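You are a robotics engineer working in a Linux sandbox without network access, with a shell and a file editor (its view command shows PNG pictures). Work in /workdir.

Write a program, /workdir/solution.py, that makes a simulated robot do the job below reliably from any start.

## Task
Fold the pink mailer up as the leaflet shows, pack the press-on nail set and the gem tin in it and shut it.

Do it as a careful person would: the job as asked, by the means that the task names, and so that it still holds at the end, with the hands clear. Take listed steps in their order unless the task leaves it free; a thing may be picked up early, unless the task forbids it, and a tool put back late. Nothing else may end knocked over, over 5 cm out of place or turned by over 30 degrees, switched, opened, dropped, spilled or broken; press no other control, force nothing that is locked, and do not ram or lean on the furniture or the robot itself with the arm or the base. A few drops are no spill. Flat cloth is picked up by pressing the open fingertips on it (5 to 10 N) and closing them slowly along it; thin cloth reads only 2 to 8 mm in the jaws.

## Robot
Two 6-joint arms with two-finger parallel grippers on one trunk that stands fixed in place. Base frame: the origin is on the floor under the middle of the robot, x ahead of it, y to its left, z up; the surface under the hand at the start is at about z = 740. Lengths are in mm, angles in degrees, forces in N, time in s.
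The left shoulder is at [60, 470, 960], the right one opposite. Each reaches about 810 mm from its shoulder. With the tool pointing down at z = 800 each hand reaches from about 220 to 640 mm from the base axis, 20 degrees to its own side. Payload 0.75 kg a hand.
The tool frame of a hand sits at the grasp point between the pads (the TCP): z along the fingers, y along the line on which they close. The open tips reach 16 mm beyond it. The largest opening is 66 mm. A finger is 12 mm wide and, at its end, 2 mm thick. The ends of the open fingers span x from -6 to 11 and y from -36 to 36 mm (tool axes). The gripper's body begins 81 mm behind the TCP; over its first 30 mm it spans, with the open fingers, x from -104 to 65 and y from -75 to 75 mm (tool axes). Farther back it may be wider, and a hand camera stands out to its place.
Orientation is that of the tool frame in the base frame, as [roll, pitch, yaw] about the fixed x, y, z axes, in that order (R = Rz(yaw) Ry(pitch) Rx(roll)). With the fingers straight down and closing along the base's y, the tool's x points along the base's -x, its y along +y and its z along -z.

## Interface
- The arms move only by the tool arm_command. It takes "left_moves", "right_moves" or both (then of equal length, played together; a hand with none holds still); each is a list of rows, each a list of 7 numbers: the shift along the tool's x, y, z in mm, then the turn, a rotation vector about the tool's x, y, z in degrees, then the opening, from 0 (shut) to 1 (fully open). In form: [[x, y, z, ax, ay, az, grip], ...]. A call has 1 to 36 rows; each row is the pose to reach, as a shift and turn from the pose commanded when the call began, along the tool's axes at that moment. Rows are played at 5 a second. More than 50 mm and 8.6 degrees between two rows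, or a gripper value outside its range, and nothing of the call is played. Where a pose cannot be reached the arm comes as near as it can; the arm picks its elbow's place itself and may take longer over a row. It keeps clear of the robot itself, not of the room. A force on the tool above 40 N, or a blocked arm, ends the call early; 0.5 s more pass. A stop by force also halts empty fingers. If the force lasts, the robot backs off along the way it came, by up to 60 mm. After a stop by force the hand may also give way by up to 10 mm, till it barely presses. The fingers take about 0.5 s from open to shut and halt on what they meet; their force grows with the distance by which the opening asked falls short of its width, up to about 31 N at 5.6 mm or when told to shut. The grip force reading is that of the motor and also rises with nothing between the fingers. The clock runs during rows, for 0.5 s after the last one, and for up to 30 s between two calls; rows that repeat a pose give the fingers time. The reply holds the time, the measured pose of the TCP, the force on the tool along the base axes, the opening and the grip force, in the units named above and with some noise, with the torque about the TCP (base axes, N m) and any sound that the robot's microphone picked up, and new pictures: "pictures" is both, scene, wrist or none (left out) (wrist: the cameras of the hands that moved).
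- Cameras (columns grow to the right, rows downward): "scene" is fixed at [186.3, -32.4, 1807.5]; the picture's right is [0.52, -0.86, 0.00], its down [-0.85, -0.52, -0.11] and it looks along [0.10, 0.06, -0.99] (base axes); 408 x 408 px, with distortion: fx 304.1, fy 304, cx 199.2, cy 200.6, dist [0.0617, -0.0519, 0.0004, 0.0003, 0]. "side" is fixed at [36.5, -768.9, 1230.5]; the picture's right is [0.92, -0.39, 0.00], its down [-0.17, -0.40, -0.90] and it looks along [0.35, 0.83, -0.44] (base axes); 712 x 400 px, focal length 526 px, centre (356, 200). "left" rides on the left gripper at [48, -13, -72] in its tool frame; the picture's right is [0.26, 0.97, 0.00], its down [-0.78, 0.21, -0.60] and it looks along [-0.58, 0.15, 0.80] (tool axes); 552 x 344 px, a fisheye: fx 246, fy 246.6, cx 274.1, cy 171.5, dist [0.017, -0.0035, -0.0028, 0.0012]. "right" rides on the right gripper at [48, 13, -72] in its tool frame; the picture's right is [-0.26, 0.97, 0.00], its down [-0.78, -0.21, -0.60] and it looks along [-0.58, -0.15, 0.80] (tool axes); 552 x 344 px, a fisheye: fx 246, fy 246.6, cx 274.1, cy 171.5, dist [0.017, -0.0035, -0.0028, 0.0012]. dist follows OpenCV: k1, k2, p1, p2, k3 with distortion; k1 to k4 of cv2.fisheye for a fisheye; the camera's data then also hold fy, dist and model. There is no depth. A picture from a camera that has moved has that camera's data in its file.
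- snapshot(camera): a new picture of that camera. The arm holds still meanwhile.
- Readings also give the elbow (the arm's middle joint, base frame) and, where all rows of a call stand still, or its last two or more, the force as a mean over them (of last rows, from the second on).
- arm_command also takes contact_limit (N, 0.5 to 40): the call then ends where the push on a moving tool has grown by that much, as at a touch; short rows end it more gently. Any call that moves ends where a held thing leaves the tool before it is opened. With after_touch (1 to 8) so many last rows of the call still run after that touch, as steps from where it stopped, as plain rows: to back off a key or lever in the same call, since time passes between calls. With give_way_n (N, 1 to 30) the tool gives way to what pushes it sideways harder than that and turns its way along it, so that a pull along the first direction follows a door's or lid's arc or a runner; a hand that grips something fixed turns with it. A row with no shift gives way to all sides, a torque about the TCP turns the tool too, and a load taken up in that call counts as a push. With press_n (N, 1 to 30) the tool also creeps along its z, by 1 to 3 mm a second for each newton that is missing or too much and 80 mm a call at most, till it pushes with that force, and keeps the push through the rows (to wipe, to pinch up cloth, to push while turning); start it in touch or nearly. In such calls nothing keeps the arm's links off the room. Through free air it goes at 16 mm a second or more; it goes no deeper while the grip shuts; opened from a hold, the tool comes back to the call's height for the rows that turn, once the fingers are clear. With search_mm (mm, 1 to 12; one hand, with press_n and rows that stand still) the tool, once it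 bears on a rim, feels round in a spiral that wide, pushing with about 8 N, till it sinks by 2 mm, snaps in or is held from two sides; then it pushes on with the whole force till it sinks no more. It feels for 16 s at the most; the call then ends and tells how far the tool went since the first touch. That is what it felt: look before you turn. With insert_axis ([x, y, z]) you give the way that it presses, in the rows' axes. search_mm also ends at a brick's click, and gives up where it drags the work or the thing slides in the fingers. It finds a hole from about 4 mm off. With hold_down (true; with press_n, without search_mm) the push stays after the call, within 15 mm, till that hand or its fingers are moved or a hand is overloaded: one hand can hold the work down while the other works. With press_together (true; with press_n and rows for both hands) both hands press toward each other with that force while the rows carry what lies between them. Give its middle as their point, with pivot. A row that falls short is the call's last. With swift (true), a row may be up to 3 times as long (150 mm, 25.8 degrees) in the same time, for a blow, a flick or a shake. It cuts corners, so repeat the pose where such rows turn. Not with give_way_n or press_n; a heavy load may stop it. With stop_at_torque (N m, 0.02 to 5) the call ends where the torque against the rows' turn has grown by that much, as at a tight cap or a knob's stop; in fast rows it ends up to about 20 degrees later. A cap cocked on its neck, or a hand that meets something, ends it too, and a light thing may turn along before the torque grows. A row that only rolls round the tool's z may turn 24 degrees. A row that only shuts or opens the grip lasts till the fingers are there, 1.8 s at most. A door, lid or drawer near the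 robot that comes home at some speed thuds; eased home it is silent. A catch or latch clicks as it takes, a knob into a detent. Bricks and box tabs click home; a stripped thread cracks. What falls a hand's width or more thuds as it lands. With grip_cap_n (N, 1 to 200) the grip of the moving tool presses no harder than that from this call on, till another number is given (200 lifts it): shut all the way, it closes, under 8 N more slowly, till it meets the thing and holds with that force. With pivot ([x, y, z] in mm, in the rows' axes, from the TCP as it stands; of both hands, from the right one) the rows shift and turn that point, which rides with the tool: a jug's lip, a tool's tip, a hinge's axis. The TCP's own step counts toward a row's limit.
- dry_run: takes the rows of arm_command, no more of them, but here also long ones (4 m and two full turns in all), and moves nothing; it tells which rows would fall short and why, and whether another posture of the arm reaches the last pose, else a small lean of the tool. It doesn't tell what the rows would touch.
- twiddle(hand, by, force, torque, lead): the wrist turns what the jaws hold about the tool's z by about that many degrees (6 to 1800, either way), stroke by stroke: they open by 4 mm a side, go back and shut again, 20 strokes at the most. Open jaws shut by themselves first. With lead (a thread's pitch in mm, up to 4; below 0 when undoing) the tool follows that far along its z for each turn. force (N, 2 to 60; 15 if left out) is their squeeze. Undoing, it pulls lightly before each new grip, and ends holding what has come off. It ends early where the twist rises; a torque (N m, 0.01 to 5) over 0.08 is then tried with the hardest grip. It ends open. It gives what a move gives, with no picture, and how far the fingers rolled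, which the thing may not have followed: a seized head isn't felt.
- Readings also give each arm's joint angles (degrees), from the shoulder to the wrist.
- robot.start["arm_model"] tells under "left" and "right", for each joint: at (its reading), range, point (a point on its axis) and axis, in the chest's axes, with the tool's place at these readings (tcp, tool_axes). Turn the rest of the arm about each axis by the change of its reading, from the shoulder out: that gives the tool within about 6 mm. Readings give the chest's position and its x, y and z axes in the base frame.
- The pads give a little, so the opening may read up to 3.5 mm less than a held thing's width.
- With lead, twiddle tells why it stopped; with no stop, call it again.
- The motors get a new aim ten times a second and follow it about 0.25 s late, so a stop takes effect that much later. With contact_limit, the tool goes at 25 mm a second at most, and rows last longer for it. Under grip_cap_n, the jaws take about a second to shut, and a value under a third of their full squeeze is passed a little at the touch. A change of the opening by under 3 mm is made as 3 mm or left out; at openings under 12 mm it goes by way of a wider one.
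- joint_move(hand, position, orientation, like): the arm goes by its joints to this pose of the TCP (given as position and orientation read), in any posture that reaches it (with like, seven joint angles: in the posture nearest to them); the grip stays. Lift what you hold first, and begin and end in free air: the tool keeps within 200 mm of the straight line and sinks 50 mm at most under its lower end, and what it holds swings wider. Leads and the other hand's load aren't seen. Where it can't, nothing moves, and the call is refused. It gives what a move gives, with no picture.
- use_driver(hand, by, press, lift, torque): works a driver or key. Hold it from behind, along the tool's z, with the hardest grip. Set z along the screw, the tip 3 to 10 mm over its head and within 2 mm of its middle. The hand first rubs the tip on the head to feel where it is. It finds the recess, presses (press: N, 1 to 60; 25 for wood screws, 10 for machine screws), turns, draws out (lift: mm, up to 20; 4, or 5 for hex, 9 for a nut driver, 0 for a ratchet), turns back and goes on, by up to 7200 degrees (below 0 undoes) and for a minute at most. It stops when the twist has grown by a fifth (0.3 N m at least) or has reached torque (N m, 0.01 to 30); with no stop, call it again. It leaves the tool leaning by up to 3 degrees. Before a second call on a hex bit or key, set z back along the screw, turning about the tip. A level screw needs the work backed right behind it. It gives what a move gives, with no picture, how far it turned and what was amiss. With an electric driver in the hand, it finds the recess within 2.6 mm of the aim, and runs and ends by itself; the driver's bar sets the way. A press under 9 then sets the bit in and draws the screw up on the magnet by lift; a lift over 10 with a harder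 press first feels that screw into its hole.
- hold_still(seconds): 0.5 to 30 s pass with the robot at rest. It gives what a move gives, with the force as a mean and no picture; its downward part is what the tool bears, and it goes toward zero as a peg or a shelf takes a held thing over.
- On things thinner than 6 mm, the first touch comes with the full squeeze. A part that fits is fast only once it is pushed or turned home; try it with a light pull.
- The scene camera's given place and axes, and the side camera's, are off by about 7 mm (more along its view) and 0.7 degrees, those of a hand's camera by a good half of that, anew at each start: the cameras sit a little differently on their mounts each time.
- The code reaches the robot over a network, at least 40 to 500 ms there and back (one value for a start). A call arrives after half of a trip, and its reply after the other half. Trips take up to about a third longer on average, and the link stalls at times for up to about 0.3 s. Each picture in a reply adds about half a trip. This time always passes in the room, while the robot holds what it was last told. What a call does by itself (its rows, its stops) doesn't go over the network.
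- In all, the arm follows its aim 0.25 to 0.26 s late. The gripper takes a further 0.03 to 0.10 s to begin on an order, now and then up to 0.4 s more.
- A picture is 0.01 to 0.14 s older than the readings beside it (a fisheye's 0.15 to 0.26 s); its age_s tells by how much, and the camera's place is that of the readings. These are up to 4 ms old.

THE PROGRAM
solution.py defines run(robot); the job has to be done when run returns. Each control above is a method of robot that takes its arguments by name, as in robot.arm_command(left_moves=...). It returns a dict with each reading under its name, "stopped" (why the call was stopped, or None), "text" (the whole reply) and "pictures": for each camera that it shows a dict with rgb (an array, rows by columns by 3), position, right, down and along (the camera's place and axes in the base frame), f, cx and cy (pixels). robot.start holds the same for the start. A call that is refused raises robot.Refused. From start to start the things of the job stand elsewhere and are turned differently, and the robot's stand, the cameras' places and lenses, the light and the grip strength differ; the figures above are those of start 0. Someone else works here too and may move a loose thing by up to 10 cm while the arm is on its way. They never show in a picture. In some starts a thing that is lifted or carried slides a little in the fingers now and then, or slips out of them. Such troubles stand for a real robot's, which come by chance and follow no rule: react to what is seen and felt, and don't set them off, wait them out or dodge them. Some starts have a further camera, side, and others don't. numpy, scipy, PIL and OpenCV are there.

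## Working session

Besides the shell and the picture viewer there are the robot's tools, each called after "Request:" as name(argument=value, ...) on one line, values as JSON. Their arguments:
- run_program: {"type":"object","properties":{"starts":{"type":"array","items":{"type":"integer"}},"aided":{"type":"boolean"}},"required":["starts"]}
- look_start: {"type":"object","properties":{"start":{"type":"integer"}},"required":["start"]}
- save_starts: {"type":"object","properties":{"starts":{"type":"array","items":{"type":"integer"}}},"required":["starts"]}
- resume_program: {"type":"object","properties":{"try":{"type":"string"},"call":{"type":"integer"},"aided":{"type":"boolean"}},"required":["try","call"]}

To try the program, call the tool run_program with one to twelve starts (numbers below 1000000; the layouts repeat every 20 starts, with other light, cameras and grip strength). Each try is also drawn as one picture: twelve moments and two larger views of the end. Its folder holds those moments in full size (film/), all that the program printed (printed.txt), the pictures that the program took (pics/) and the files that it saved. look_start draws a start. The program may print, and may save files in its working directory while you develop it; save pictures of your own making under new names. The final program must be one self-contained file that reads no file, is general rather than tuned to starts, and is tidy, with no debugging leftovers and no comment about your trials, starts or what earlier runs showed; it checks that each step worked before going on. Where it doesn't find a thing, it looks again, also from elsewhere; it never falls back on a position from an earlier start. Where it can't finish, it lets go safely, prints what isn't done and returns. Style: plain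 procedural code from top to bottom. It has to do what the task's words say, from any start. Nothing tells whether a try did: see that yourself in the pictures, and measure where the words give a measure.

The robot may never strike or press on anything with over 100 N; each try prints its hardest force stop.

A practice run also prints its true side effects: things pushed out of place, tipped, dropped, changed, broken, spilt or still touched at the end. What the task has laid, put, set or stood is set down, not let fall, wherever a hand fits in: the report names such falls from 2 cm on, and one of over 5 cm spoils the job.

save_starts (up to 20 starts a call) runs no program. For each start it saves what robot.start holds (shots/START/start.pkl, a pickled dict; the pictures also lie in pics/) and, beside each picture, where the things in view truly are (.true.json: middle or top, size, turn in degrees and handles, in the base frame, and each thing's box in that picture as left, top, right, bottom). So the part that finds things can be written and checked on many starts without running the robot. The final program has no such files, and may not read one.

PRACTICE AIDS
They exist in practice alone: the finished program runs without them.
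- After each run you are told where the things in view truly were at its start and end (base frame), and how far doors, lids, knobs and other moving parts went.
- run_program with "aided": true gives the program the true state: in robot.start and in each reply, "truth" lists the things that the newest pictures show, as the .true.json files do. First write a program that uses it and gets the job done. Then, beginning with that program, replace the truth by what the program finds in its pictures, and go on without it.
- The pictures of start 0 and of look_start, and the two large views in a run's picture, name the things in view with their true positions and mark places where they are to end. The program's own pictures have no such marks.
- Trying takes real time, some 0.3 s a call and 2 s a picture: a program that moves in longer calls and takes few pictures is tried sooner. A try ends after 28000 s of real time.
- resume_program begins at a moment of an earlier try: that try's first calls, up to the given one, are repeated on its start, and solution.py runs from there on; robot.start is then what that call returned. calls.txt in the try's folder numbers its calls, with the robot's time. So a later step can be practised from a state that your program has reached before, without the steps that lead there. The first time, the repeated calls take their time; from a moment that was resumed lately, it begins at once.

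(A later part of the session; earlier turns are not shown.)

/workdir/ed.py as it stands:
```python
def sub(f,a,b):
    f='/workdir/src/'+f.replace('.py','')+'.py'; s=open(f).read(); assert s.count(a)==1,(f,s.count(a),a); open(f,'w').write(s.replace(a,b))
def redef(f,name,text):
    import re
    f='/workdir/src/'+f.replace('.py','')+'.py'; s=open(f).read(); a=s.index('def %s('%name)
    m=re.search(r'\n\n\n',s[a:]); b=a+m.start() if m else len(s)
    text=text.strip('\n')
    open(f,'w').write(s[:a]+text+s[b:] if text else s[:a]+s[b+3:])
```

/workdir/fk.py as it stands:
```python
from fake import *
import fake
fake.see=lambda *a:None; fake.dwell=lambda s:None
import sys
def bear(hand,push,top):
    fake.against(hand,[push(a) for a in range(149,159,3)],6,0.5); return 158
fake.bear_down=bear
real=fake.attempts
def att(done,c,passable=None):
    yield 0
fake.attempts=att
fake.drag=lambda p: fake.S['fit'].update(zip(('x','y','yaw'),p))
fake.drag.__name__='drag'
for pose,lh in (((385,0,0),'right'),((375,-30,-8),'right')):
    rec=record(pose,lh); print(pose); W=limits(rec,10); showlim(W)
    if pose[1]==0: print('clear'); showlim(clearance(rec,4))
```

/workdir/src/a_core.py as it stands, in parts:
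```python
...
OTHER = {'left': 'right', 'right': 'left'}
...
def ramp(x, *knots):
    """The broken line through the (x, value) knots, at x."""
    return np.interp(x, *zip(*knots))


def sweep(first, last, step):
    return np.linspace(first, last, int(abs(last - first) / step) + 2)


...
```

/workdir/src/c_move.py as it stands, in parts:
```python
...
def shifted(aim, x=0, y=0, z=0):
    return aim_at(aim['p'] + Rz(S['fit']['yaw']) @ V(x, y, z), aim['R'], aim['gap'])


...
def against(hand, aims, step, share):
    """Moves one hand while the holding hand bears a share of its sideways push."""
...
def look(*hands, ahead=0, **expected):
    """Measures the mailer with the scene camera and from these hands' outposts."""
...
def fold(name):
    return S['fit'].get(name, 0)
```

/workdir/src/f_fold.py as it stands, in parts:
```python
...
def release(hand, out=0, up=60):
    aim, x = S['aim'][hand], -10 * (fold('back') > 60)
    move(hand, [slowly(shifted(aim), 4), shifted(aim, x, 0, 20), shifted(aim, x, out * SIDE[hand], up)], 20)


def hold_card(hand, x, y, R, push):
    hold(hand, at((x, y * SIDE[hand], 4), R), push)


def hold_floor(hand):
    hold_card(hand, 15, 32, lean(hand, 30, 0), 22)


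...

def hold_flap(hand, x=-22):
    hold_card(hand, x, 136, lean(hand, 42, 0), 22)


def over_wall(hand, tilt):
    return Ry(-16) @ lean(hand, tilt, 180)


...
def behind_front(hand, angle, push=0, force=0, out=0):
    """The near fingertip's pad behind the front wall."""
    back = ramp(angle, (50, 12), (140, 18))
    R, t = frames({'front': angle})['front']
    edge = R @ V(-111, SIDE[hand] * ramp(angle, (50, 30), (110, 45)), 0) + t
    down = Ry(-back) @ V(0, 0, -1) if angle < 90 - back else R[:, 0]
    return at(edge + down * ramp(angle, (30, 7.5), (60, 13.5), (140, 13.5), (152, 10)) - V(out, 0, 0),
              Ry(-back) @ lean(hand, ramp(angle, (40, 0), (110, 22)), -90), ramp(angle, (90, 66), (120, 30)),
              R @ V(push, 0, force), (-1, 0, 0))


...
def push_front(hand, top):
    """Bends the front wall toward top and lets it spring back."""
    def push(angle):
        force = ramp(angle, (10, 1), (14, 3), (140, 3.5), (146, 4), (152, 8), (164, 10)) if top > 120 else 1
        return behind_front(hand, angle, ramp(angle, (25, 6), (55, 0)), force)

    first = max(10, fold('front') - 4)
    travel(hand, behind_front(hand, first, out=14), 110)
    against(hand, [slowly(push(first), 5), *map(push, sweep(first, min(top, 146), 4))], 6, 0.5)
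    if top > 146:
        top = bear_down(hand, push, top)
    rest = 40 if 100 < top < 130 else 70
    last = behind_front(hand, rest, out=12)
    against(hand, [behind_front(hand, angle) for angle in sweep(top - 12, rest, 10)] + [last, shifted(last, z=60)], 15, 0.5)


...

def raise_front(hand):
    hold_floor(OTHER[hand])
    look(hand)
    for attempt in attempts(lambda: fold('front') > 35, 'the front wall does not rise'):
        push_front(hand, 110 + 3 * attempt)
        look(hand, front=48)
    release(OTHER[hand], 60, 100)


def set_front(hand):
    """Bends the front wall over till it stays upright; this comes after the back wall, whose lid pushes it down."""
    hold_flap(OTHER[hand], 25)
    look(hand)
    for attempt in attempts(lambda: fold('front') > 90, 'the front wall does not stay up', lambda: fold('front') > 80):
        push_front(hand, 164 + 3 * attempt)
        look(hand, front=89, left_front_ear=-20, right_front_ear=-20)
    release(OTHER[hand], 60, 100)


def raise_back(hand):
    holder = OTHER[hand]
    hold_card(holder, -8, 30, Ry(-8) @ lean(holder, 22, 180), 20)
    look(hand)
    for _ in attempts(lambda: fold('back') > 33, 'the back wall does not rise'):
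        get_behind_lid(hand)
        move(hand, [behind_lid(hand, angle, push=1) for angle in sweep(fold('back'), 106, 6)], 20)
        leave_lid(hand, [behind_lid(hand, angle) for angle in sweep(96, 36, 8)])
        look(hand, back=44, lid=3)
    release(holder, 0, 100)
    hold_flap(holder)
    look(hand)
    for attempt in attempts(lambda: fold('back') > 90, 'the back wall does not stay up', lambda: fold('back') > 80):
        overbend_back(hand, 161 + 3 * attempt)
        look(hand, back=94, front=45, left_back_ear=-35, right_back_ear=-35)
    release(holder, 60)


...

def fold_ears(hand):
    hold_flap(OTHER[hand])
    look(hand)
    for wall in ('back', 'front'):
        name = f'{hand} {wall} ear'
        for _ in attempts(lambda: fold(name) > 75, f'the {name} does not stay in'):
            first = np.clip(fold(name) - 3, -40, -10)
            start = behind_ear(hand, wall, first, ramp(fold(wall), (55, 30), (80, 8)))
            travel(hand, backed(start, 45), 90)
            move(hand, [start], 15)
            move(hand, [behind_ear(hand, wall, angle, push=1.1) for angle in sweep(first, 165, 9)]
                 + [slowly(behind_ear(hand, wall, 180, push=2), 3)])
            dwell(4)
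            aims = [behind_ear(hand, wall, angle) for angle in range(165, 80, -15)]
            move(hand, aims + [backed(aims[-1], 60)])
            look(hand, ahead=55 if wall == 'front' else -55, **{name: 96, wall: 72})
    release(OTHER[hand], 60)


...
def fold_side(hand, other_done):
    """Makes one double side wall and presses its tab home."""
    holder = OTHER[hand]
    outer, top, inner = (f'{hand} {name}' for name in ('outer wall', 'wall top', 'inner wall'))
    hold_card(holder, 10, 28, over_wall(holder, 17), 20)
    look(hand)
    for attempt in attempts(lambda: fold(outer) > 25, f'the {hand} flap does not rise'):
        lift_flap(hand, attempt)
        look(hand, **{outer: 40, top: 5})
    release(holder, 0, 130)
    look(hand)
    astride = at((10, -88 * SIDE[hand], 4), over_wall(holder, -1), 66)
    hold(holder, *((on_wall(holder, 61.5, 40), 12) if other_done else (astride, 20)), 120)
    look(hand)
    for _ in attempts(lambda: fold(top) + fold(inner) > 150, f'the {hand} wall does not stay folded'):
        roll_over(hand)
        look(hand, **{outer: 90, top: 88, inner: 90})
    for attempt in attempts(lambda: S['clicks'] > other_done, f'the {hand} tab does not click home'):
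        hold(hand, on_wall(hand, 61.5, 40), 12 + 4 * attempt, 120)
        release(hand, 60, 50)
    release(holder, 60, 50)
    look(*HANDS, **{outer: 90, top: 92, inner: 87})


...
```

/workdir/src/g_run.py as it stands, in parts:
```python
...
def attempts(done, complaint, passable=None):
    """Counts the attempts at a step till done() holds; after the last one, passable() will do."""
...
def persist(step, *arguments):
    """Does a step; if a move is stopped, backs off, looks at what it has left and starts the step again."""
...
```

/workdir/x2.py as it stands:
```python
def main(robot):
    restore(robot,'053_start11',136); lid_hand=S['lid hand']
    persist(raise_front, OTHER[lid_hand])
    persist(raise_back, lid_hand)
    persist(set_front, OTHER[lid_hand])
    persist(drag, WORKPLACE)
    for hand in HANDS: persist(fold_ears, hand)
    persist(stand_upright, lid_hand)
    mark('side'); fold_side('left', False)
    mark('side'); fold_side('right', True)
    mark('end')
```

View /workdir/t.png

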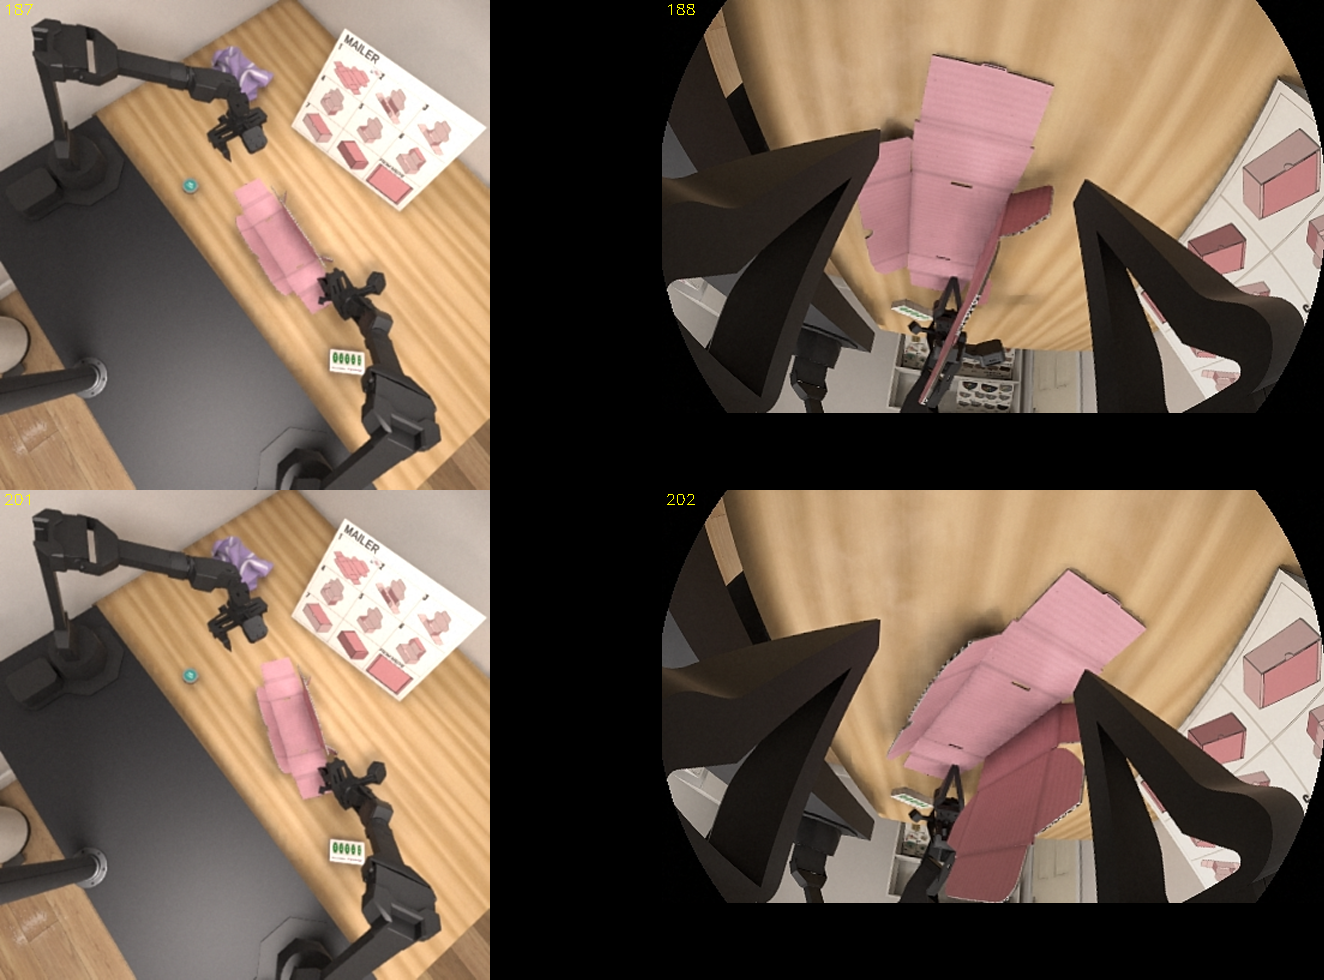

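```bash
cd /workdir; python3 - <<'E'
from ed import *
t=open('src/f_fold.py').read()
a=t.index('def set_front'); b=t.index('def raise_back'); open('src/f_fold.py','w').write(t[:a]+t[b:])
sub('f_fold','''def hold_flap(hand, x=-22):
    hold_card(hand, x, 136,''','''def hold_flap(hand):
    hold_card(hand, -22, 136,''')
sub('f_fold',"back = ramp(angle, (50, 12), (140, 18))","back = ramp(angle, (50, 12), (140, 10))")
sub('f_fold',"ramp(angle, (90, 66), (120, 30))","ramp(angle, (70, 66), (100, 40))")
redef('f_fold','raise_front','''def raise_front(hand):
    hold_floor(OTHER[hand])
    look(hand)
    for attempt in attempts(lambda: fold('front') > 91, 'the front wall does not stay up', lambda: fold('front') > 80):
        push_front(hand, 164 + 3 * attempt)
        look(hand, front=89, left_front_ear=-20, right_front_ear=-20)
    release(OTHER[hand], 60, 100)
''')
sub('f_fold','''161 + 3 * attempt)
        look(hand, back=94, front=45, left_back_ear=-35, right_back_ear=-35)''','''155 + 3 * attempt)
        look(hand, back=92, front=72, left_back_ear=-30, right_back_ear=-30)''')
sub('f_fold',"    rest = 40 if 100 < top < 130 else 70\n    last = behind_front(hand, rest, out=12)\n    against(hand, [behind_front(hand, angle) for angle in sweep(top - 12, rest, 10)] + [last, shifted(last, z=60)], 15, 0.5)",
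"    last = behind_front(hand, 70, out=12)\n    against(hand, [behind_front(hand, angle) for angle in sweep(top - 12, 75, 10)] + [last, shifted(last, z=50)], 15, 0.5)")
sub('g_run',"        persist(set_front, OTHER[lid_hand])\n","")
sub('f_fold','''def hold_flap(hand):''','''def hold_inside(hand):
    hold_card(hand, 10, 28, over_wall(hand, 17), 22)


def hold_flap(hand):''')
sub('f_fold',"    hold_card(holder, 10, 28, over_wall(holder, 17), 20)\n","    hold_inside(holder)\n")
sub('f_fold','''def fold_ears(hand):
    hold_flap(OTHER[hand])''','''def fold_ears(hand):
    hold_inside(OTHER[hand])''')
sub('f_fold','''**{name: 96, wall: 72})
    release(OTHER[hand], 60)''','''**{name: 96, wall: 72})
    release(OTHER[hand], 0, 110)''')
E
python3 fk.py | sed -n '/clear/,/(375/p'
sed -i '/set_front/d' x2.py; ./mk x2.py
```

```text
clear
   fold_ears l r eye/tuck 1 hold_inside.hold_card.hold.travel
   fold_ears l l table 9 fold_ears
   fold_ears r hands 2 hold_inside.hold_card.hold.travel
   fold_ears r r table 13 fold_ears
   fold_side l F hands 13 roll_over
   fold_wing r l fin/left wing 1 hold.travel
(375, -30, -8)
```

Request:
resume_program(try="053_start11", call=136, aided=true)

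```text
start 11: the program ran to its end; ended at 940 s after 217 calls; force stops 0; side effects: order box is still touched; picture: runs/073_start11/film.png
truly, at the start (base frame, mm): pink mailer middle [355.0, -54.0, 741.0], turned -56.0 degrees; press-on nail set middle [300.0, -265.0, 748.0], turned 140.0 degrees; pink mailer inside top [358.0, -52.0, 743.0], turned -56.0 degrees; gem tin middle [278.0, 295.0, 748.0], turned -71.0 degrees; pink mailer left back ear middle [361.0, 79.0, 741.0], turned to 0.0 degrees (shut 90.0, open 0.0); pink mailer left inner wall middle [252.0, 97.0, 741.0], turned to -0.0 degrees (shut 90.0, open 0.0); pink mailer left wall top middle [270.0, 70.0, 741.0], turned to -0.0 degrees (shut 90.0, open 0.0); pink mailer left outer wall middle [289.0, 43.0, 741.0], turned to -0.0 degrees (shut 90.0, open 0.0); pink mailer left lid wing middle [433.0, 117.0, 741.0], turned to 0.0 degrees (shut 90.0, open 0.0); pink mailer right front ear middle [349.0, -188.0, 741.0], turned to -0.0 degrees (shut 90.0, open 0.0); pink mailer right outer wall middle [421.0, -152.0, 741.0], turned to -0.0 degrees (shut 90.0, open 0.0); pink mailer right wall top middle [440.0, -179.0, 741.0], turned to -0.0 degrees (shut 90.0, open 0.0); pink mailer right inner wall middle [458.0, -206.0, 741.0], turned to -0.0 degrees (shut 90.0, open 0.0); pink mailer back wall middle [422.0, -9.0, 741.0], turned to -0.0 degrees (shut 90.0, open 0.0); pink mailer left front ear middle [229.0, -10.0, 741.0], turned to -0.0 degrees (shut 90.0, open 0.0); pink mailer front wall middle [288.0, -100.0, 741.0], turned to 0.0 degrees (shut 90.0, open 0.0)
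truly, at the end (base frame, mm): pink mailer middle [417.0, -11.0, 741.0], turned -96.0 degrees; press-on nail set middle [317.0, -359.0, 748.0], turned 137.0 degrees; pink mailer inside top [421.0, -11.0, 743.0], turned -96.0 degrees; gem tin middle [278.0, 295.0, 748.0], turned -71.0 degrees; pink mailer right back ear middle [440.0, -95.0, 771.0], turned to 100.2 degrees (shut 90.0, open 0.0); pink mailer right outer wall middle [404.0, -128.0, 742.0], turned to 0.6 degrees (shut 90.0, open 0.0); pink mailer right front ear middle [377.0, -89.0, 771.0], turned to 95.6 degrees (shut 90.0, open 0.0); pink mailer right wall top middle [401.0, -161.0, 742.0], turned to -0.0 degrees (shut 90.0, open 0.0); pink mailer left inner wall middle [428.0, 92.0, 804.0], turned to 64.9 degrees (shut 90.0, open 0.0); pink mailer left wall top middle [431.0, 118.0, 788.0], turned to 42.5 degrees (shut 90.0, open 0.0); pink mailer left lid wing middle [486.0, 81.0, 850.0], turned to 6.3 degrees (shut 90.0, open 0.0); pink mailer right inner wall middle [397.0, -192.0, 743.0], turned to 0.0 degrees (shut 90.0, open 0.0); pink mailer left outer wall middle [429.0, 98.0, 763.0], turned to 46.1 degrees (shut 90.0, open 0.0); pink mailer back wall middle [470.0, -17.0, 771.0], turned to 85.7 degrees (shut 90.0, open 0.0); pink mailer front wall middle [364.0, -5.0, 771.0], turned to 85.4 degrees (shut 90.0, open 0.0); pink mailer right lid wing middle [467.0, -115.0, 850.0], turned to -0.9 degrees (shut 90.0, open 0.0)
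truly, parts that move: pink mailer left back ear turns from 90 (shut) to 0 (open) degrees: 0 at the start, -67 to 172 on the way, 110.7 at the end; pink mailer left inner wall turns from 90 (shut) to 0 (open) degrees: -0 at the start, -0 to 110.9 on the way, 64.9 at the end; pink mailer left wall top turns from 90 (shut) to 0 (open) degrees: -0 at the start, -0.1 to 81.4 on the way, 42.5 at the end; pink mailer left outer wall turns from 90 (shut) to 0 (open) degrees: -0 at the start, -0.1 to 90 on the way, 46.1 at the end; pink mailer left lid wing turns from 90 (shut) to 0 (open) degrees: 0 at the start, -0.4 to 11.2 on the way, 6.3 at the end; pink mailer right front ear turns from 90 (shut) to 0 (open) degrees: -0 at the start, -46 to 164.7 on the way, 95.6 at the end; pink mailer right outer wall turns from 90 (shut) to 0 (open) degrees: -0 at the start, -0 to 0.8 on the way, 0.6 at the end; pink mailer right wall top turns from 90 (shut) to 0 (open) degrees: -0 at the start, -0.1 to -0 on the way, -0 at the end
```

```bash
cd /workdir; ./lg 073
```

```text
== 073_start11
136 ## raise_front left t=337
141 see sl (393 -10 -6)e(-2.1 1.4 0.5) d0.01
155 see sl (393 -11 -7)e(-3.0 1.3 -0.2) f=89/88 lfe=-14/-16 rfe=-14/-16 d0.01
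166 see sl (394 -12 -8)e(-3.1 1.3 0.1) f=90/89 lfe=-17/-18 rfe=-18/-18 d0.01
177 see sl (394 -12 -8)e(-2.6 1.2 -0.3) f=91/90 lfe=-23/-24 rfe=-24/-24 d0.01
178 ## raise_back right t=479
183 see sr (395 -11 -8)e(-2.9 1.4 -0.2) d0.00
190 see sr (396 -9 -7)e(-3.1 1.9 -0.0) b=40/41 l=4/1 d0.00
197 see sr (396 -9 -7)e(-2.9 1.7 -0.0) d0.00
209 see sr (394 -10 -8)e(-3.2 1.8 0.0) f=77/75 b=96/96 lbe=-30/-37 rbe=-35/-37 d0.01
210 ## drag [390.   0.   0.] t=567
217 see slr (392 -2 -1)e(-2.7 1.1 -0.2) d0.01
217 ## fold_ears left t=581
222 see sl (392 -2 -1)e(-2.6 1.2 -0.2) d0.01
232 see sl (392 -2 -1)e(-2.8 1.3 -0.2) b=78/79 l=4/1 lbe=93/100 d0.01
240 see sl (392 -2 -1)e(-2.6 0.9 -0.4) f=76/75 lfe=96/100 lbe=93/100 d0.02
241 ## fold_ears right t=665
242 SHORT left hand  row 29 (row 29: the arm would meet the other arm; short by 34.0 mm and 0 x11
259 see slr (393 -1 -1)e(-2.9 2.3 -0.2) lbe=94/100 d0.01
264 see sr (400 -6 -1)e(-2.3 2.2 0.7) lbe=95/100 d0.01
274 see sr (400 -6 -1)e(-2.3 2.0 0.6) b=72/73 lbe=97/100 rbe=92/100 d0.01
282 see sr (402 -6 -1)e(-1.1 1.3 0.1) f=84/78 rfe=96/96 rbe=92/100 d0.04
283 ## stand_upright right t=773
289 see sr (404 -6 -1)e(-0.9 1.7 0.6) lfe=98/92 rbe=92/100 d0.00
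300 see sr (403 -7 -1)e(-2.3 1.2 0.6) f=92/91 b=91/93 lfe=98/92 rbe=92/100 d0.00
301 ## side t=824
306 see sl (404 -7 -1)e(-1.9 0.8 0.7) lfe=98/92 rbe=92/100 d0.01
315 see sl (409 -9 -3)e(-2.5 1.3 0.5) lfe=98/92 low=26/54 lwt=18/23 liw=0/8 rbe=92/100 d0.02
319 see sl (410 -6 -3)e(-2.4 2.6 0.7) lfe=98/92 low=27/54 lwt=19/14 liw=0/8 rbe=92/100 d0.01
324 see sl (410 -7 -3)e(-2.4 1.8 0.6) lfe=98/92 low=26/54 lwt=19/14 liw=0/8 rbe=92/100 d0.01
330 pinched L(-5 84 4) e(-8 -3 -11) F(6 -11 0) R(14 -91 3) e(4 -4 -1) F(-3 -3 22) | f=81 b=82 lfe=90 lbe=90 low=90 lwt=69 liw=111 lwi=11 rfe=96 rbe=100 | (417 -11 741) -6.0
333 pushed L(-5 84 4) e(-8 -3 -6) F(-0 -3 20) R(14 -91 2) e(4 -4 -2) F(-2 -4 21) | f=81 b=82 lfe=90 lbe=90 low=90 lwt=69 liw=111 lwi=11 rfe=96 rbe=100 | (417 -11 741) -6.0
337 opened L(-6 88 3) e(-9 3 -11) F(-7 7 1) R(14 -91 3) e(4 -3 -1) F(-3 -3 21) | f=80 b=82 lfe=89 lbe=89 low=88 lwt=63 liw=95 lwi=11 rfe=96 rbe=100 | (417 -11 741) -6.0
341 see sl (416 -7 -6)e(-0.8 4.3 0.3) l=2/-1 lfe=98/89 lbe=99/89 low=52/51 lwt=68/44 liw=92/65 lwi=0/6 rbe=92/100 d0.02
Traceback (most recent call last):
  File "solution.py", line 1409, in run
    try: (globals().get('main') or real_run)(spy)
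  File "solution.py", line 1449, in main
    mark('side'); fold_side('left', False)
  File "solution.py", line 1186, in fold_side
    for attempt in attempts(lambda: S['clicks'] > other_done, f'the {hand} tab does not click home'):
  File "solution.py", line 1303, in attempts
    raise Unfinished(complaint)
<run_path>.Unfinished: the left tab does not click home
```

```bash
cd /workdir && wc -l src/*.py dev.py && cat src/a_core.py src/c_move.py
```

```text
  212 src/a_core.py
  223 src/b_see.py
  191 src/c_move.py
  124 src/d_prep.py
  130 src/e_items.py
  413 src/f_fold.py
   60 src/g_run.py
   88 dev.py
 1441 total
"""Folds the pink mailer as its leaflet shows, packs the nail set and the gem tin in it and shuts it.

Lengths are in mm, angles in degrees and forces in N. The mailer's frame has its origin under the middle of its
floor, x toward the lid, y to the left and z up. One hand holds the card down while the other folds; as the card
springs back, each crease is bent well past its final angle.
"""
import itertools
import re

import cv2
import numpy as np
from scipy.linalg import block_diag
from scipy.ndimage import map_coordinates
from scipy.spatial.transform import Rotation

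TABLE = 740
HANDS = ('left', 'right')
OTHER = {'left': 'right', 'right': 'left'}
SIDE = {'left': 1, 'right': -1}
TRIES = 4
S = {}


class Stopped(Exception):
    """A move was cut short."""


class Unfinished(Exception):
    """A part of the job can't be done."""


# ---------------------------------------------------------------- geometry

def V(*values):
    return np.array(values, float)


def cs(angle):
    return np.cos(np.radians(angle)), np.sin(np.radians(angle))


def Rx(angle):
    c, s = cs(angle)
    return np.array([[1, 0, 0], [0, c, -s], [0, s, c]])


def Ry(angle):
    c, s = cs(angle)
    return np.array([[c, 0, s], [0, 1, 0], [-s, 0, c]])


def Rz(angle):
    c, s = cs(angle)
    return np.array([[c, -s, 0], [s, c, 0], [0, 0, 1]])


def turn(vector):
    return cv2.Rodrigues(np.radians(V(*vector)))[0]


def turn_between(R0, R1):
    return Rotation.from_matrix(R0.T @ R1).as_rotvec(degrees=True)


def ramp(x, *knots):
    """The broken line through the (x, value) knots, at x."""
    return np.interp(x, *zip(*knots))


def sweep(first, last, step):
    return np.linspace(first, last, int(abs(last - first) / step) + 2)


# ---------------------------------------------------------------- the arms

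TIPS = V(4, 0, 18)                                  # the point between the fingertips, in the tool's frame
STIFFNESS = V(85, 265, 227, 78, 60, 15)             # N m per radian at each joint
FRICTION = V(0.3, 0.6, 0.45, 0.25, 0.25, 0.3)       # how far each joint trails its command
SAG = V(0, -0.25, 0.15, 0, 0, 0)
MIDDLE = V(380, 0, TABLE)


def shoulder(hand):
    return V(60, 470 * SIDE[hand], 960.2)


def chain(hand, q):
    """The tool's place and turn, and a point on each joint's axis and those axes."""
    s, base = -SIDE[hand], shoulder(hand)
    waist = Rz(s * q[0])
    upper = waist @ Ry(q[1])
    lower = upper @ Ry(q[2])
    rolled = lower @ Rz(s * q[3])
    R = rolled @ Ry(q[4]) @ Rz(s * q[5])
    elbow = base + upper @ V(59.55, 0, 300)
    wrist = elbow + lower[:, 2] * 300
    axes = [V(0, 0, s), waist[:, 1], waist[:, 1], s * lower[:, 2], rolled[:, 1], s * R[:, 2]]
    return wrist + R[:, 2] * 199.75, R, np.array([base, base, elbow, wrist, wrist, wrist]), np.array(axes)


def joints(hand, p, R):
    s, w = -SIDE[hand], p - R[:, 2] * 199.75 - shoulder(hand)
    upper, crank = np.hypot(59.55, 300), np.arctan2(59.55, 300)
    bend = np.arccos(np.clip((w @ w - upper ** 2 - 300 ** 2) / (600 * upper), -1, 1))
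    rise = np.arctan2(np.hypot(w[0], w[1]), w[2]) - np.arctan2(300 * np.sin(bend), upper + 300 * np.cos(bend))
    waist = np.arctan2(w[1], w[0])
    M = (Rz(np.degrees(waist)) @ Ry(np.degrees(rise + bend))).T @ R
    return np.degrees([s * waist, rise - crank, bend + crank, s * np.arctan2(M[1, 2], M[0, 2]),
                       np.arccos(np.clip(M[2, 2], -1, 1)), s * np.arctan2(M[2, 1], -M[2, 0])])


def errors(fit, camera):
    """A camera's turn and shift on its mount, then its arm's turn and shift as a whole and the joints' offsets."""
    return V(*[fit[camera, i] for i in range(18)])


def true_pose(hand, q, fit):
    e = errors(fit, hand)
    p, R = chain(hand, q + e[12:])[:2]
    B = turn(e[6:9])
    return B @ (p - MIDDLE) + MIDDLE + e[9:12], B @ R


def joints_for(hand, aim):
    """The joint readings at which the fingertips are truly where the aim says; the roll stays within its range."""
    e = errors(S['fit'], hand)
    B = turn(e[6:9])
    q = joints(hand, B.T @ (aim['p'] - aim['R'] @ TIPS - MIDDLE - e[9:12]) + MIDDLE, B.T @ aim['R'])
    q[5] = (q[5] + 172) % 360 - 172
    return np.clip(q - e[12:], -172, 172)


def read_pose(hand):
    reply = S['reply']
    return V(*reply[hand + '_position']), Rotation.from_euler('xyz', reply[hand + '_orientation'], True).as_matrix()


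# ---------------------------------------------------------------- the mailer

def mirrored(points):
    return [(x, -y) for x, y in points[::-1]]


def blank_panels():
    """For each panel of the flat blank: its parent, a point on its crease, the crease's axis and its outline."""
    across = {'floor': (None, 0, 0, [(-51.5, 88.3), (51.5, 88.3)]),
              'front': ('floor', -51.5, 1, [(-102, 3), (-111, 13), (-111, 84), (-51.5, 84)]),
              'back': ('floor', 51.5, -1, [(51.5, 84), (110.7, 84)]),
              'lid': ('back', 110.7, -1, [(110.7, 77), (210, 77)]),
              'tuck': ('lid', 210, -1, [(210, 72.5), (243, 72.5), (254, 69), (260.5, 60), (263, 50)])}
    ear = [(55, 85), (107.5, 85), (107.5, 108), (93, 133), (55, 133)]
    along = {'front ear': ('front', 85, [(-x, y) for x, y in ear[::-1]]),
             'back ear': ('back', 85, ear),
             'outer wall': ('floor', 88.3, [(-52.5, 88.3), (52.5, 88.3), (52.5, 147.2), (-52.5, 147.2)]),
             'wall top': ('outer wall', 147.2, [(-50, 147.2), (50, 147.2), (50, 154.1), (-50, 154.1)]),
             'inner wall': ('wall top', 154.1, [(-48.5, 154.1), (48.5, 154.1), (45.5, 212), (-45.5, 212)]),
             'wing': ('lid', 77, [(112, 77), (202, 77), (201, 82), (184.5, 127.5), (160, 127.5), (151, 125.3),
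                                  (133, 112.5), (123.5, 103), (113, 82)])}
    panels = {name: (parent, V(x, 0, 1.5), V(0, way, 0), (half + mirrored(half))[::-1])
              for name, (parent, x, way, half) in across.items()}
    for hand, (name, (parent, y, outline)) in itertools.product(HANDS, along.items()):
        s = SIDE[hand]
        panels[f'{hand} {name}'] = (parent if parent in across else f'{hand} {parent}', V(0, s * y, 1.5), V(s, 0, 0),
                                    outline if s > 0 else mirrored(outline))
    return panels


def blank_edges():
    """Points along the panels' outlines: where they lie, the way out of the panel, and the panel's number."""
    rows = []
    for number, (_, _, _, outline) in enumerate(PANELS.values()):
        for a, b in zip(np.array(outline), np.roll(outline, -1, 0)):
            length = np.linalg.norm(b - a)
            for u in np.linspace(0, 1, int(length / 6) + 1, endpoint=False):
                rows.append([*(a + (b - a) * u), 1.5, (b - a)[1] / length, (a - b)[0] / length, 0, number, u > 0])
    rows = np.array(rows)
    return rows[:, :3], rows[:, 3:6], rows[:, 6].astype(int), rows[:, 7] > 0


PANELS = blank_panels()
EDGE, EDGE_OUT, EDGE_PANEL, EDGE_STRAIGHT = blank_edges()
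UPRIGHT = {'front': 90, 'back': 90}


def frames(folds):
    """The turn and shift that take each panel from the flat blank to its place at these fold angles."""
    found = {}
    for name, (parent, crease, axis, _) in PANELS.items():
        R0, t0 = found.get(parent, (np.eye(3), np.zeros(3)))
        R = turn(axis * folds.get(name, 0))
        found[name] = R0 @ R, R0 @ (crease - R @ crease) + t0
    return found


def on(name, folds, point):
    """Where a point of the flat blank comes to lie with its panel, and the panel's inward normal."""
    R, t = frames(folds)[name]
    return R @ V(*point) + t, R[:, 2]


def placing(fit):
    return Rz(fit['yaw']), V(fit['x'], fit['y'], TABLE)


def outline(fit):
    """The edge points in the base frame, with the way out of their panel and its normal."""
    MR, Mt = placing(fit)
    R, t = (np.array(part) for part in zip(*frames(fit).values()))
    R, t = (MR @ R)[EDGE_PANEL], (t @ MR.T + Mt)[EDGE_PANEL]
    return np.einsum('nij,nj->ni', R, EDGE) + t, np.einsum('nij,nj->ni', R, EDGE_OUT), R[:, :, 2]


# ---------------------------------------------------------------- moving

def lean(hand, tilt, spin, heading=90):
    """The tool's turn with the fingers leaning inward from the hand's side. At spin 0 the camera is nearest to
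    the robot, at 90 it is on the outside."""
    c, s = cs(-SIDE[hand] * heading)
    return turn(tilt * V(s, -c, 0)) @ Rz(-SIDE[hand] * spin) @ Ry(180)


def aim_at(p, R, gap=0, force=(0, 0, 0)):
    """An aim in the base frame: the point between the fingertips, the tool's turn, the opening and the push."""
    return {'p': V(*p), 'R': R, 'gap': gap, 'force': V(*force), 'finger': 0, 'rows': 0, 'stuck': False}


def at(p, R, gap=0, force=(0, 0, 0), finger=(0, 0, 0)):
    """An aim in the mailer's frame. With finger, p is the tip of the finger that lies that way."""
    MR, Mt = placing(S['fit'])
    which = np.sign(R[:, 1] @ finger)
    return dict(aim_at(MR @ (V(*p) - R[:, 1] * which * gap / 2) + Mt, MR @ R, gap, MR @ V(*force)), finger=which)


def shifted(aim, x=0, y=0, z=0):
    return aim_at(aim['p'] + Rz(S['fit']['yaw']) @ V(x, y, z), aim['R'], aim['gap'])


def backed(aim, distance):
    return aim_at(aim['p'] - aim['R'][:, 2] * distance, aim['R'], aim['gap'])


def slowly(aim, rows):
    return dict(aim, rows=rows)


def tip_height(hand):
    p, R = true_pose(hand, joints(hand, *read_pose(hand)), S['fit'])
    return (p + R @ (TIPS + V(0, S['aim'][hand]['finger'] * S['reply'][hand + '_opening'] / 2, 0)))[2] - TABLE


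def adopt(hand):
    """Takes the hand's measured pose as its aim."""
    S['joints'][hand] = joints(hand, *read_pose(hand))
    p, R = true_pose(hand, S['joints'][hand], S['fit'])
    S['aim'][hand] = aim_at(p + R @ TIPS, R, S['aim'][hand]['gap'])


def split(hand, aims, step, swing):
    """The way through the aims, one aim a row."""
    a, way = S['aim'][hand], []
    for b in aims:
        rotation = turn_between(a['R'], b['R'])
        needs = np.linalg.norm([(b['p'] - a['p']) / step, rotation / swing, (b['force'] - a['force']) / 3], axis=1)
        for u in np.linspace(0, 1, (b['rows'] or int(needs.max()) + 1) + 1)[1:]:
            way.append(dict(b, R=a['R'] @ turn(rotation * u),
                            **{key: a[key] + (b[key] - a[key]) * u for key in ('p', 'gap', 'force')}))
        a = b
    return way


def command(hand, aim):
    """The pose to command, beyond the aim by the joints' friction and by what they yield to the push."""
    q = joints_for(hand, aim)
    if not aim['stuck']:
        S['drag'][hand] = np.clip(S['drag'][hand] + (q - S['joints'][hand]) / 0.4, -1, 1)
    S['joints'][hand], S['aim'][hand] = q, aim
    p, R, points, axes = chain(hand, q)
    touch = p + R @ (TIPS + V(0, aim['finger'] * aim['gap'] / 2, 0))
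    torque = np.sum(axes * np.cross((touch - points) / 1000, aim['force']), 1)
    return (*chain(hand, q + S['drag'][hand] * FRICTION + SAG + np.degrees(torque / STIFFNESS))[:2], aim['gap'])


def bridge(a, b):
    """Rows from the poses a to the poses b, each within the limits of a row."""
    rotation = {hand: turn_between(a[hand][1], b[hand][1]) for hand in HANDS}
    count = max(max(np.linalg.norm(b[hand][0] - a[hand][0]) / 49, np.linalg.norm(rotation[hand]) / 8.4)
                for hand in HANDS)
    return [{hand: (a[hand][0] + (b[hand][0] - a[hand][0]) * u, a[hand][1] @ turn(rotation[hand] * u), b[hand][2])
             for hand in HANDS} for u in np.linspace(0, 1, int(count) + 2)[1:]]


def row_to(hand, p, R, gap):
    p0, R0 = S['told'][hand]
    return [*map(float, [*R0.T @ (p - p0), *turn_between(R0, R), np.clip(gap / 66, 0, 1)])]


def go(plans, step=30, swing=7, carrying=False, **options):
    """Takes each hand in plans through its list of aims; the other keeps its place and its push."""
    ways = {hand: split(hand, plans.get(hand, [slowly(S['aim'][hand], 1)]), step, swing) for hand in HANDS}
    path = [{hand: command(hand, way[min(i, len(way) - 1)]) for hand, way in ways.items()}
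            for i in range(max(map(len, ways.values())))]
    cuts = 0
    while path:
        rows, sources = [], []
        for i, poses in enumerate(path):
            rows += bridge(rows[-1] if rows else S['told'], poses)
            sources += [i] * (len(rows) - len(sources))
        moves = {hand + '_moves': [row_to(hand, *row[hand]) for row in rows[:36]] for hand in HANDS
                 if hand in plans or np.linalg.norm(rows[:36][-1][hand][0] - S['told'][hand][0]) > 0.2}
        reply = S['reply'] = S['robot'].arm_command(pictures='none', **moves, **options)
        S['clicks'] += reply['text'].count('heard: click')
        # card that slides out of a pinch counts as a lost load
        cut = re.search(r'out of reach.*?row (\d+)', reply['text']) \
            or not carrying and re.search(r'row (\d+).*left the tool', reply['stopped'] or '')
        played = int(cut[1]) if cut else min(len(rows), 36)
        for hand in HANDS:
            if reply['stopped'] or hand + ' hand out of reach' in reply['text']:
                S['told'][hand] = read_pose(hand)
                S['adrift'].add(hand)
            elif hand + '_moves' in moves:
                S['told'][hand] = rows[played - 1][hand][:2]
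        cuts += bool(cut)
        if cuts > 8 or reply['stopped'] and not cut:
            for hand in HANDS:
                adopt(hand)
            raise Stopped(reply['stopped'] or 'out of reach')
        path = path[sources[played - 1] + 1 if cut or played == len(rows) else sources[played]:]


def anchor(hand):
    """After a call that was cut short, makes the arm's commanded pose the one that the rows count from."""
    if hand in S['adrift']:
        p, R = S['told'][hand]
        S['reply'] = S['robot'].joint_move(hand=hand, position=p.tolist(),
                                           orientation=Rotation.from_matrix(R).as_euler('xyz', True).tolist())
        S['adrift'].remove(hand)


def move(hand, aims, step=30, **options):
    go({hand: aims}, step, **options)


def dwell(seconds):
    S['reply'] = S['robot'].hold_still(seconds=seconds)


def against(hand, aims, step, share):
    """Moves one hand while the holding hand bears a share of its sideways push."""
    holding = S['aim'][OTHER[hand]]
    way = [slowly(aim, 1) for aim in split(hand, aims, step, 6)]
    counter = [dict(holding, force=holding['force'] * V(0, 0, 1) - share * aim['force'] * V(1, 1, 0), rows=1)
               for aim in way]
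    go({hand: way, OTHER[hand]: counter})


def in_mailer(place):
    return (place[:2] - (fold('x'), fold('y'))) @ Rz(fold('yaw'))[:2, :2]


def route(hand, goal, height):
    """Up to height, across with the joints turning evenly, and down to the goal. Once the lid stands, the hand
    turns only beside the mailer."""
    def ends(aim):
        above = shifted(aim, z=max(0, TABLE + height - aim['p'][2]))
        out = max(0, 200 - in_mailer(aim['p'])[1] * SIDE[hand]) * (fold('back') > 60)
        return above, shifted(above, y=out * SIDE[hand])

    (up, a), (down, b) = ends(S['aim'][hand]), ends(goal)
    qa, qb = joints_for(hand, a), joints_for(hand, b)
    way = [up, a]
    for u in np.linspace(0, 1, int(abs(qb - qa).max() / 7.5) + 2)[1:-1]:
        R = true_pose(hand, qa + (qb - qa) * u, S['fit'])[1]
        way.append(aim_at(a['p'] + (b['p'] - a['p']) * u, R, a['gap'] + (b['gap'] - a['gap']) * u))
    return way + [b, down, goal]


def travel(hand, goal, height, **options):
    go({hand: route(hand, goal, height)}, 45, 8.2, **options)


def outpost(hand):
    """The place beside the mailer from which a hand looks at it."""
    R = Rz(np.clip(fold('yaw'), -10, 10))
    return aim_at(placing(S['fit'])[1] + R @ V(0, 240 * SIDE[hand], 135), R @ lean(hand, 15, 90), 66)


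def look(*hands, ahead=0, **expected):
    """Measures the mailer with the scene camera and from these hands' outposts."""
    expected = {name.replace('_', ' '): angle for name, angle in expected.items()}
    for extra in (0, 40, -40):
        if hands:
            go({hand: route(hand, shifted(outpost(hand), ahead + extra, 0, abs(extra)), 100) for hand in hands}, 45, 8.2)
        for hand in hands:
            anchor(hand)
        if measure([take(camera) for camera in ('scene', *hands)], expected):
            return
    raise Unfinished('the mailer is not to be seen')


def fold(name):
    return S['fit'].get(name, 0)
```

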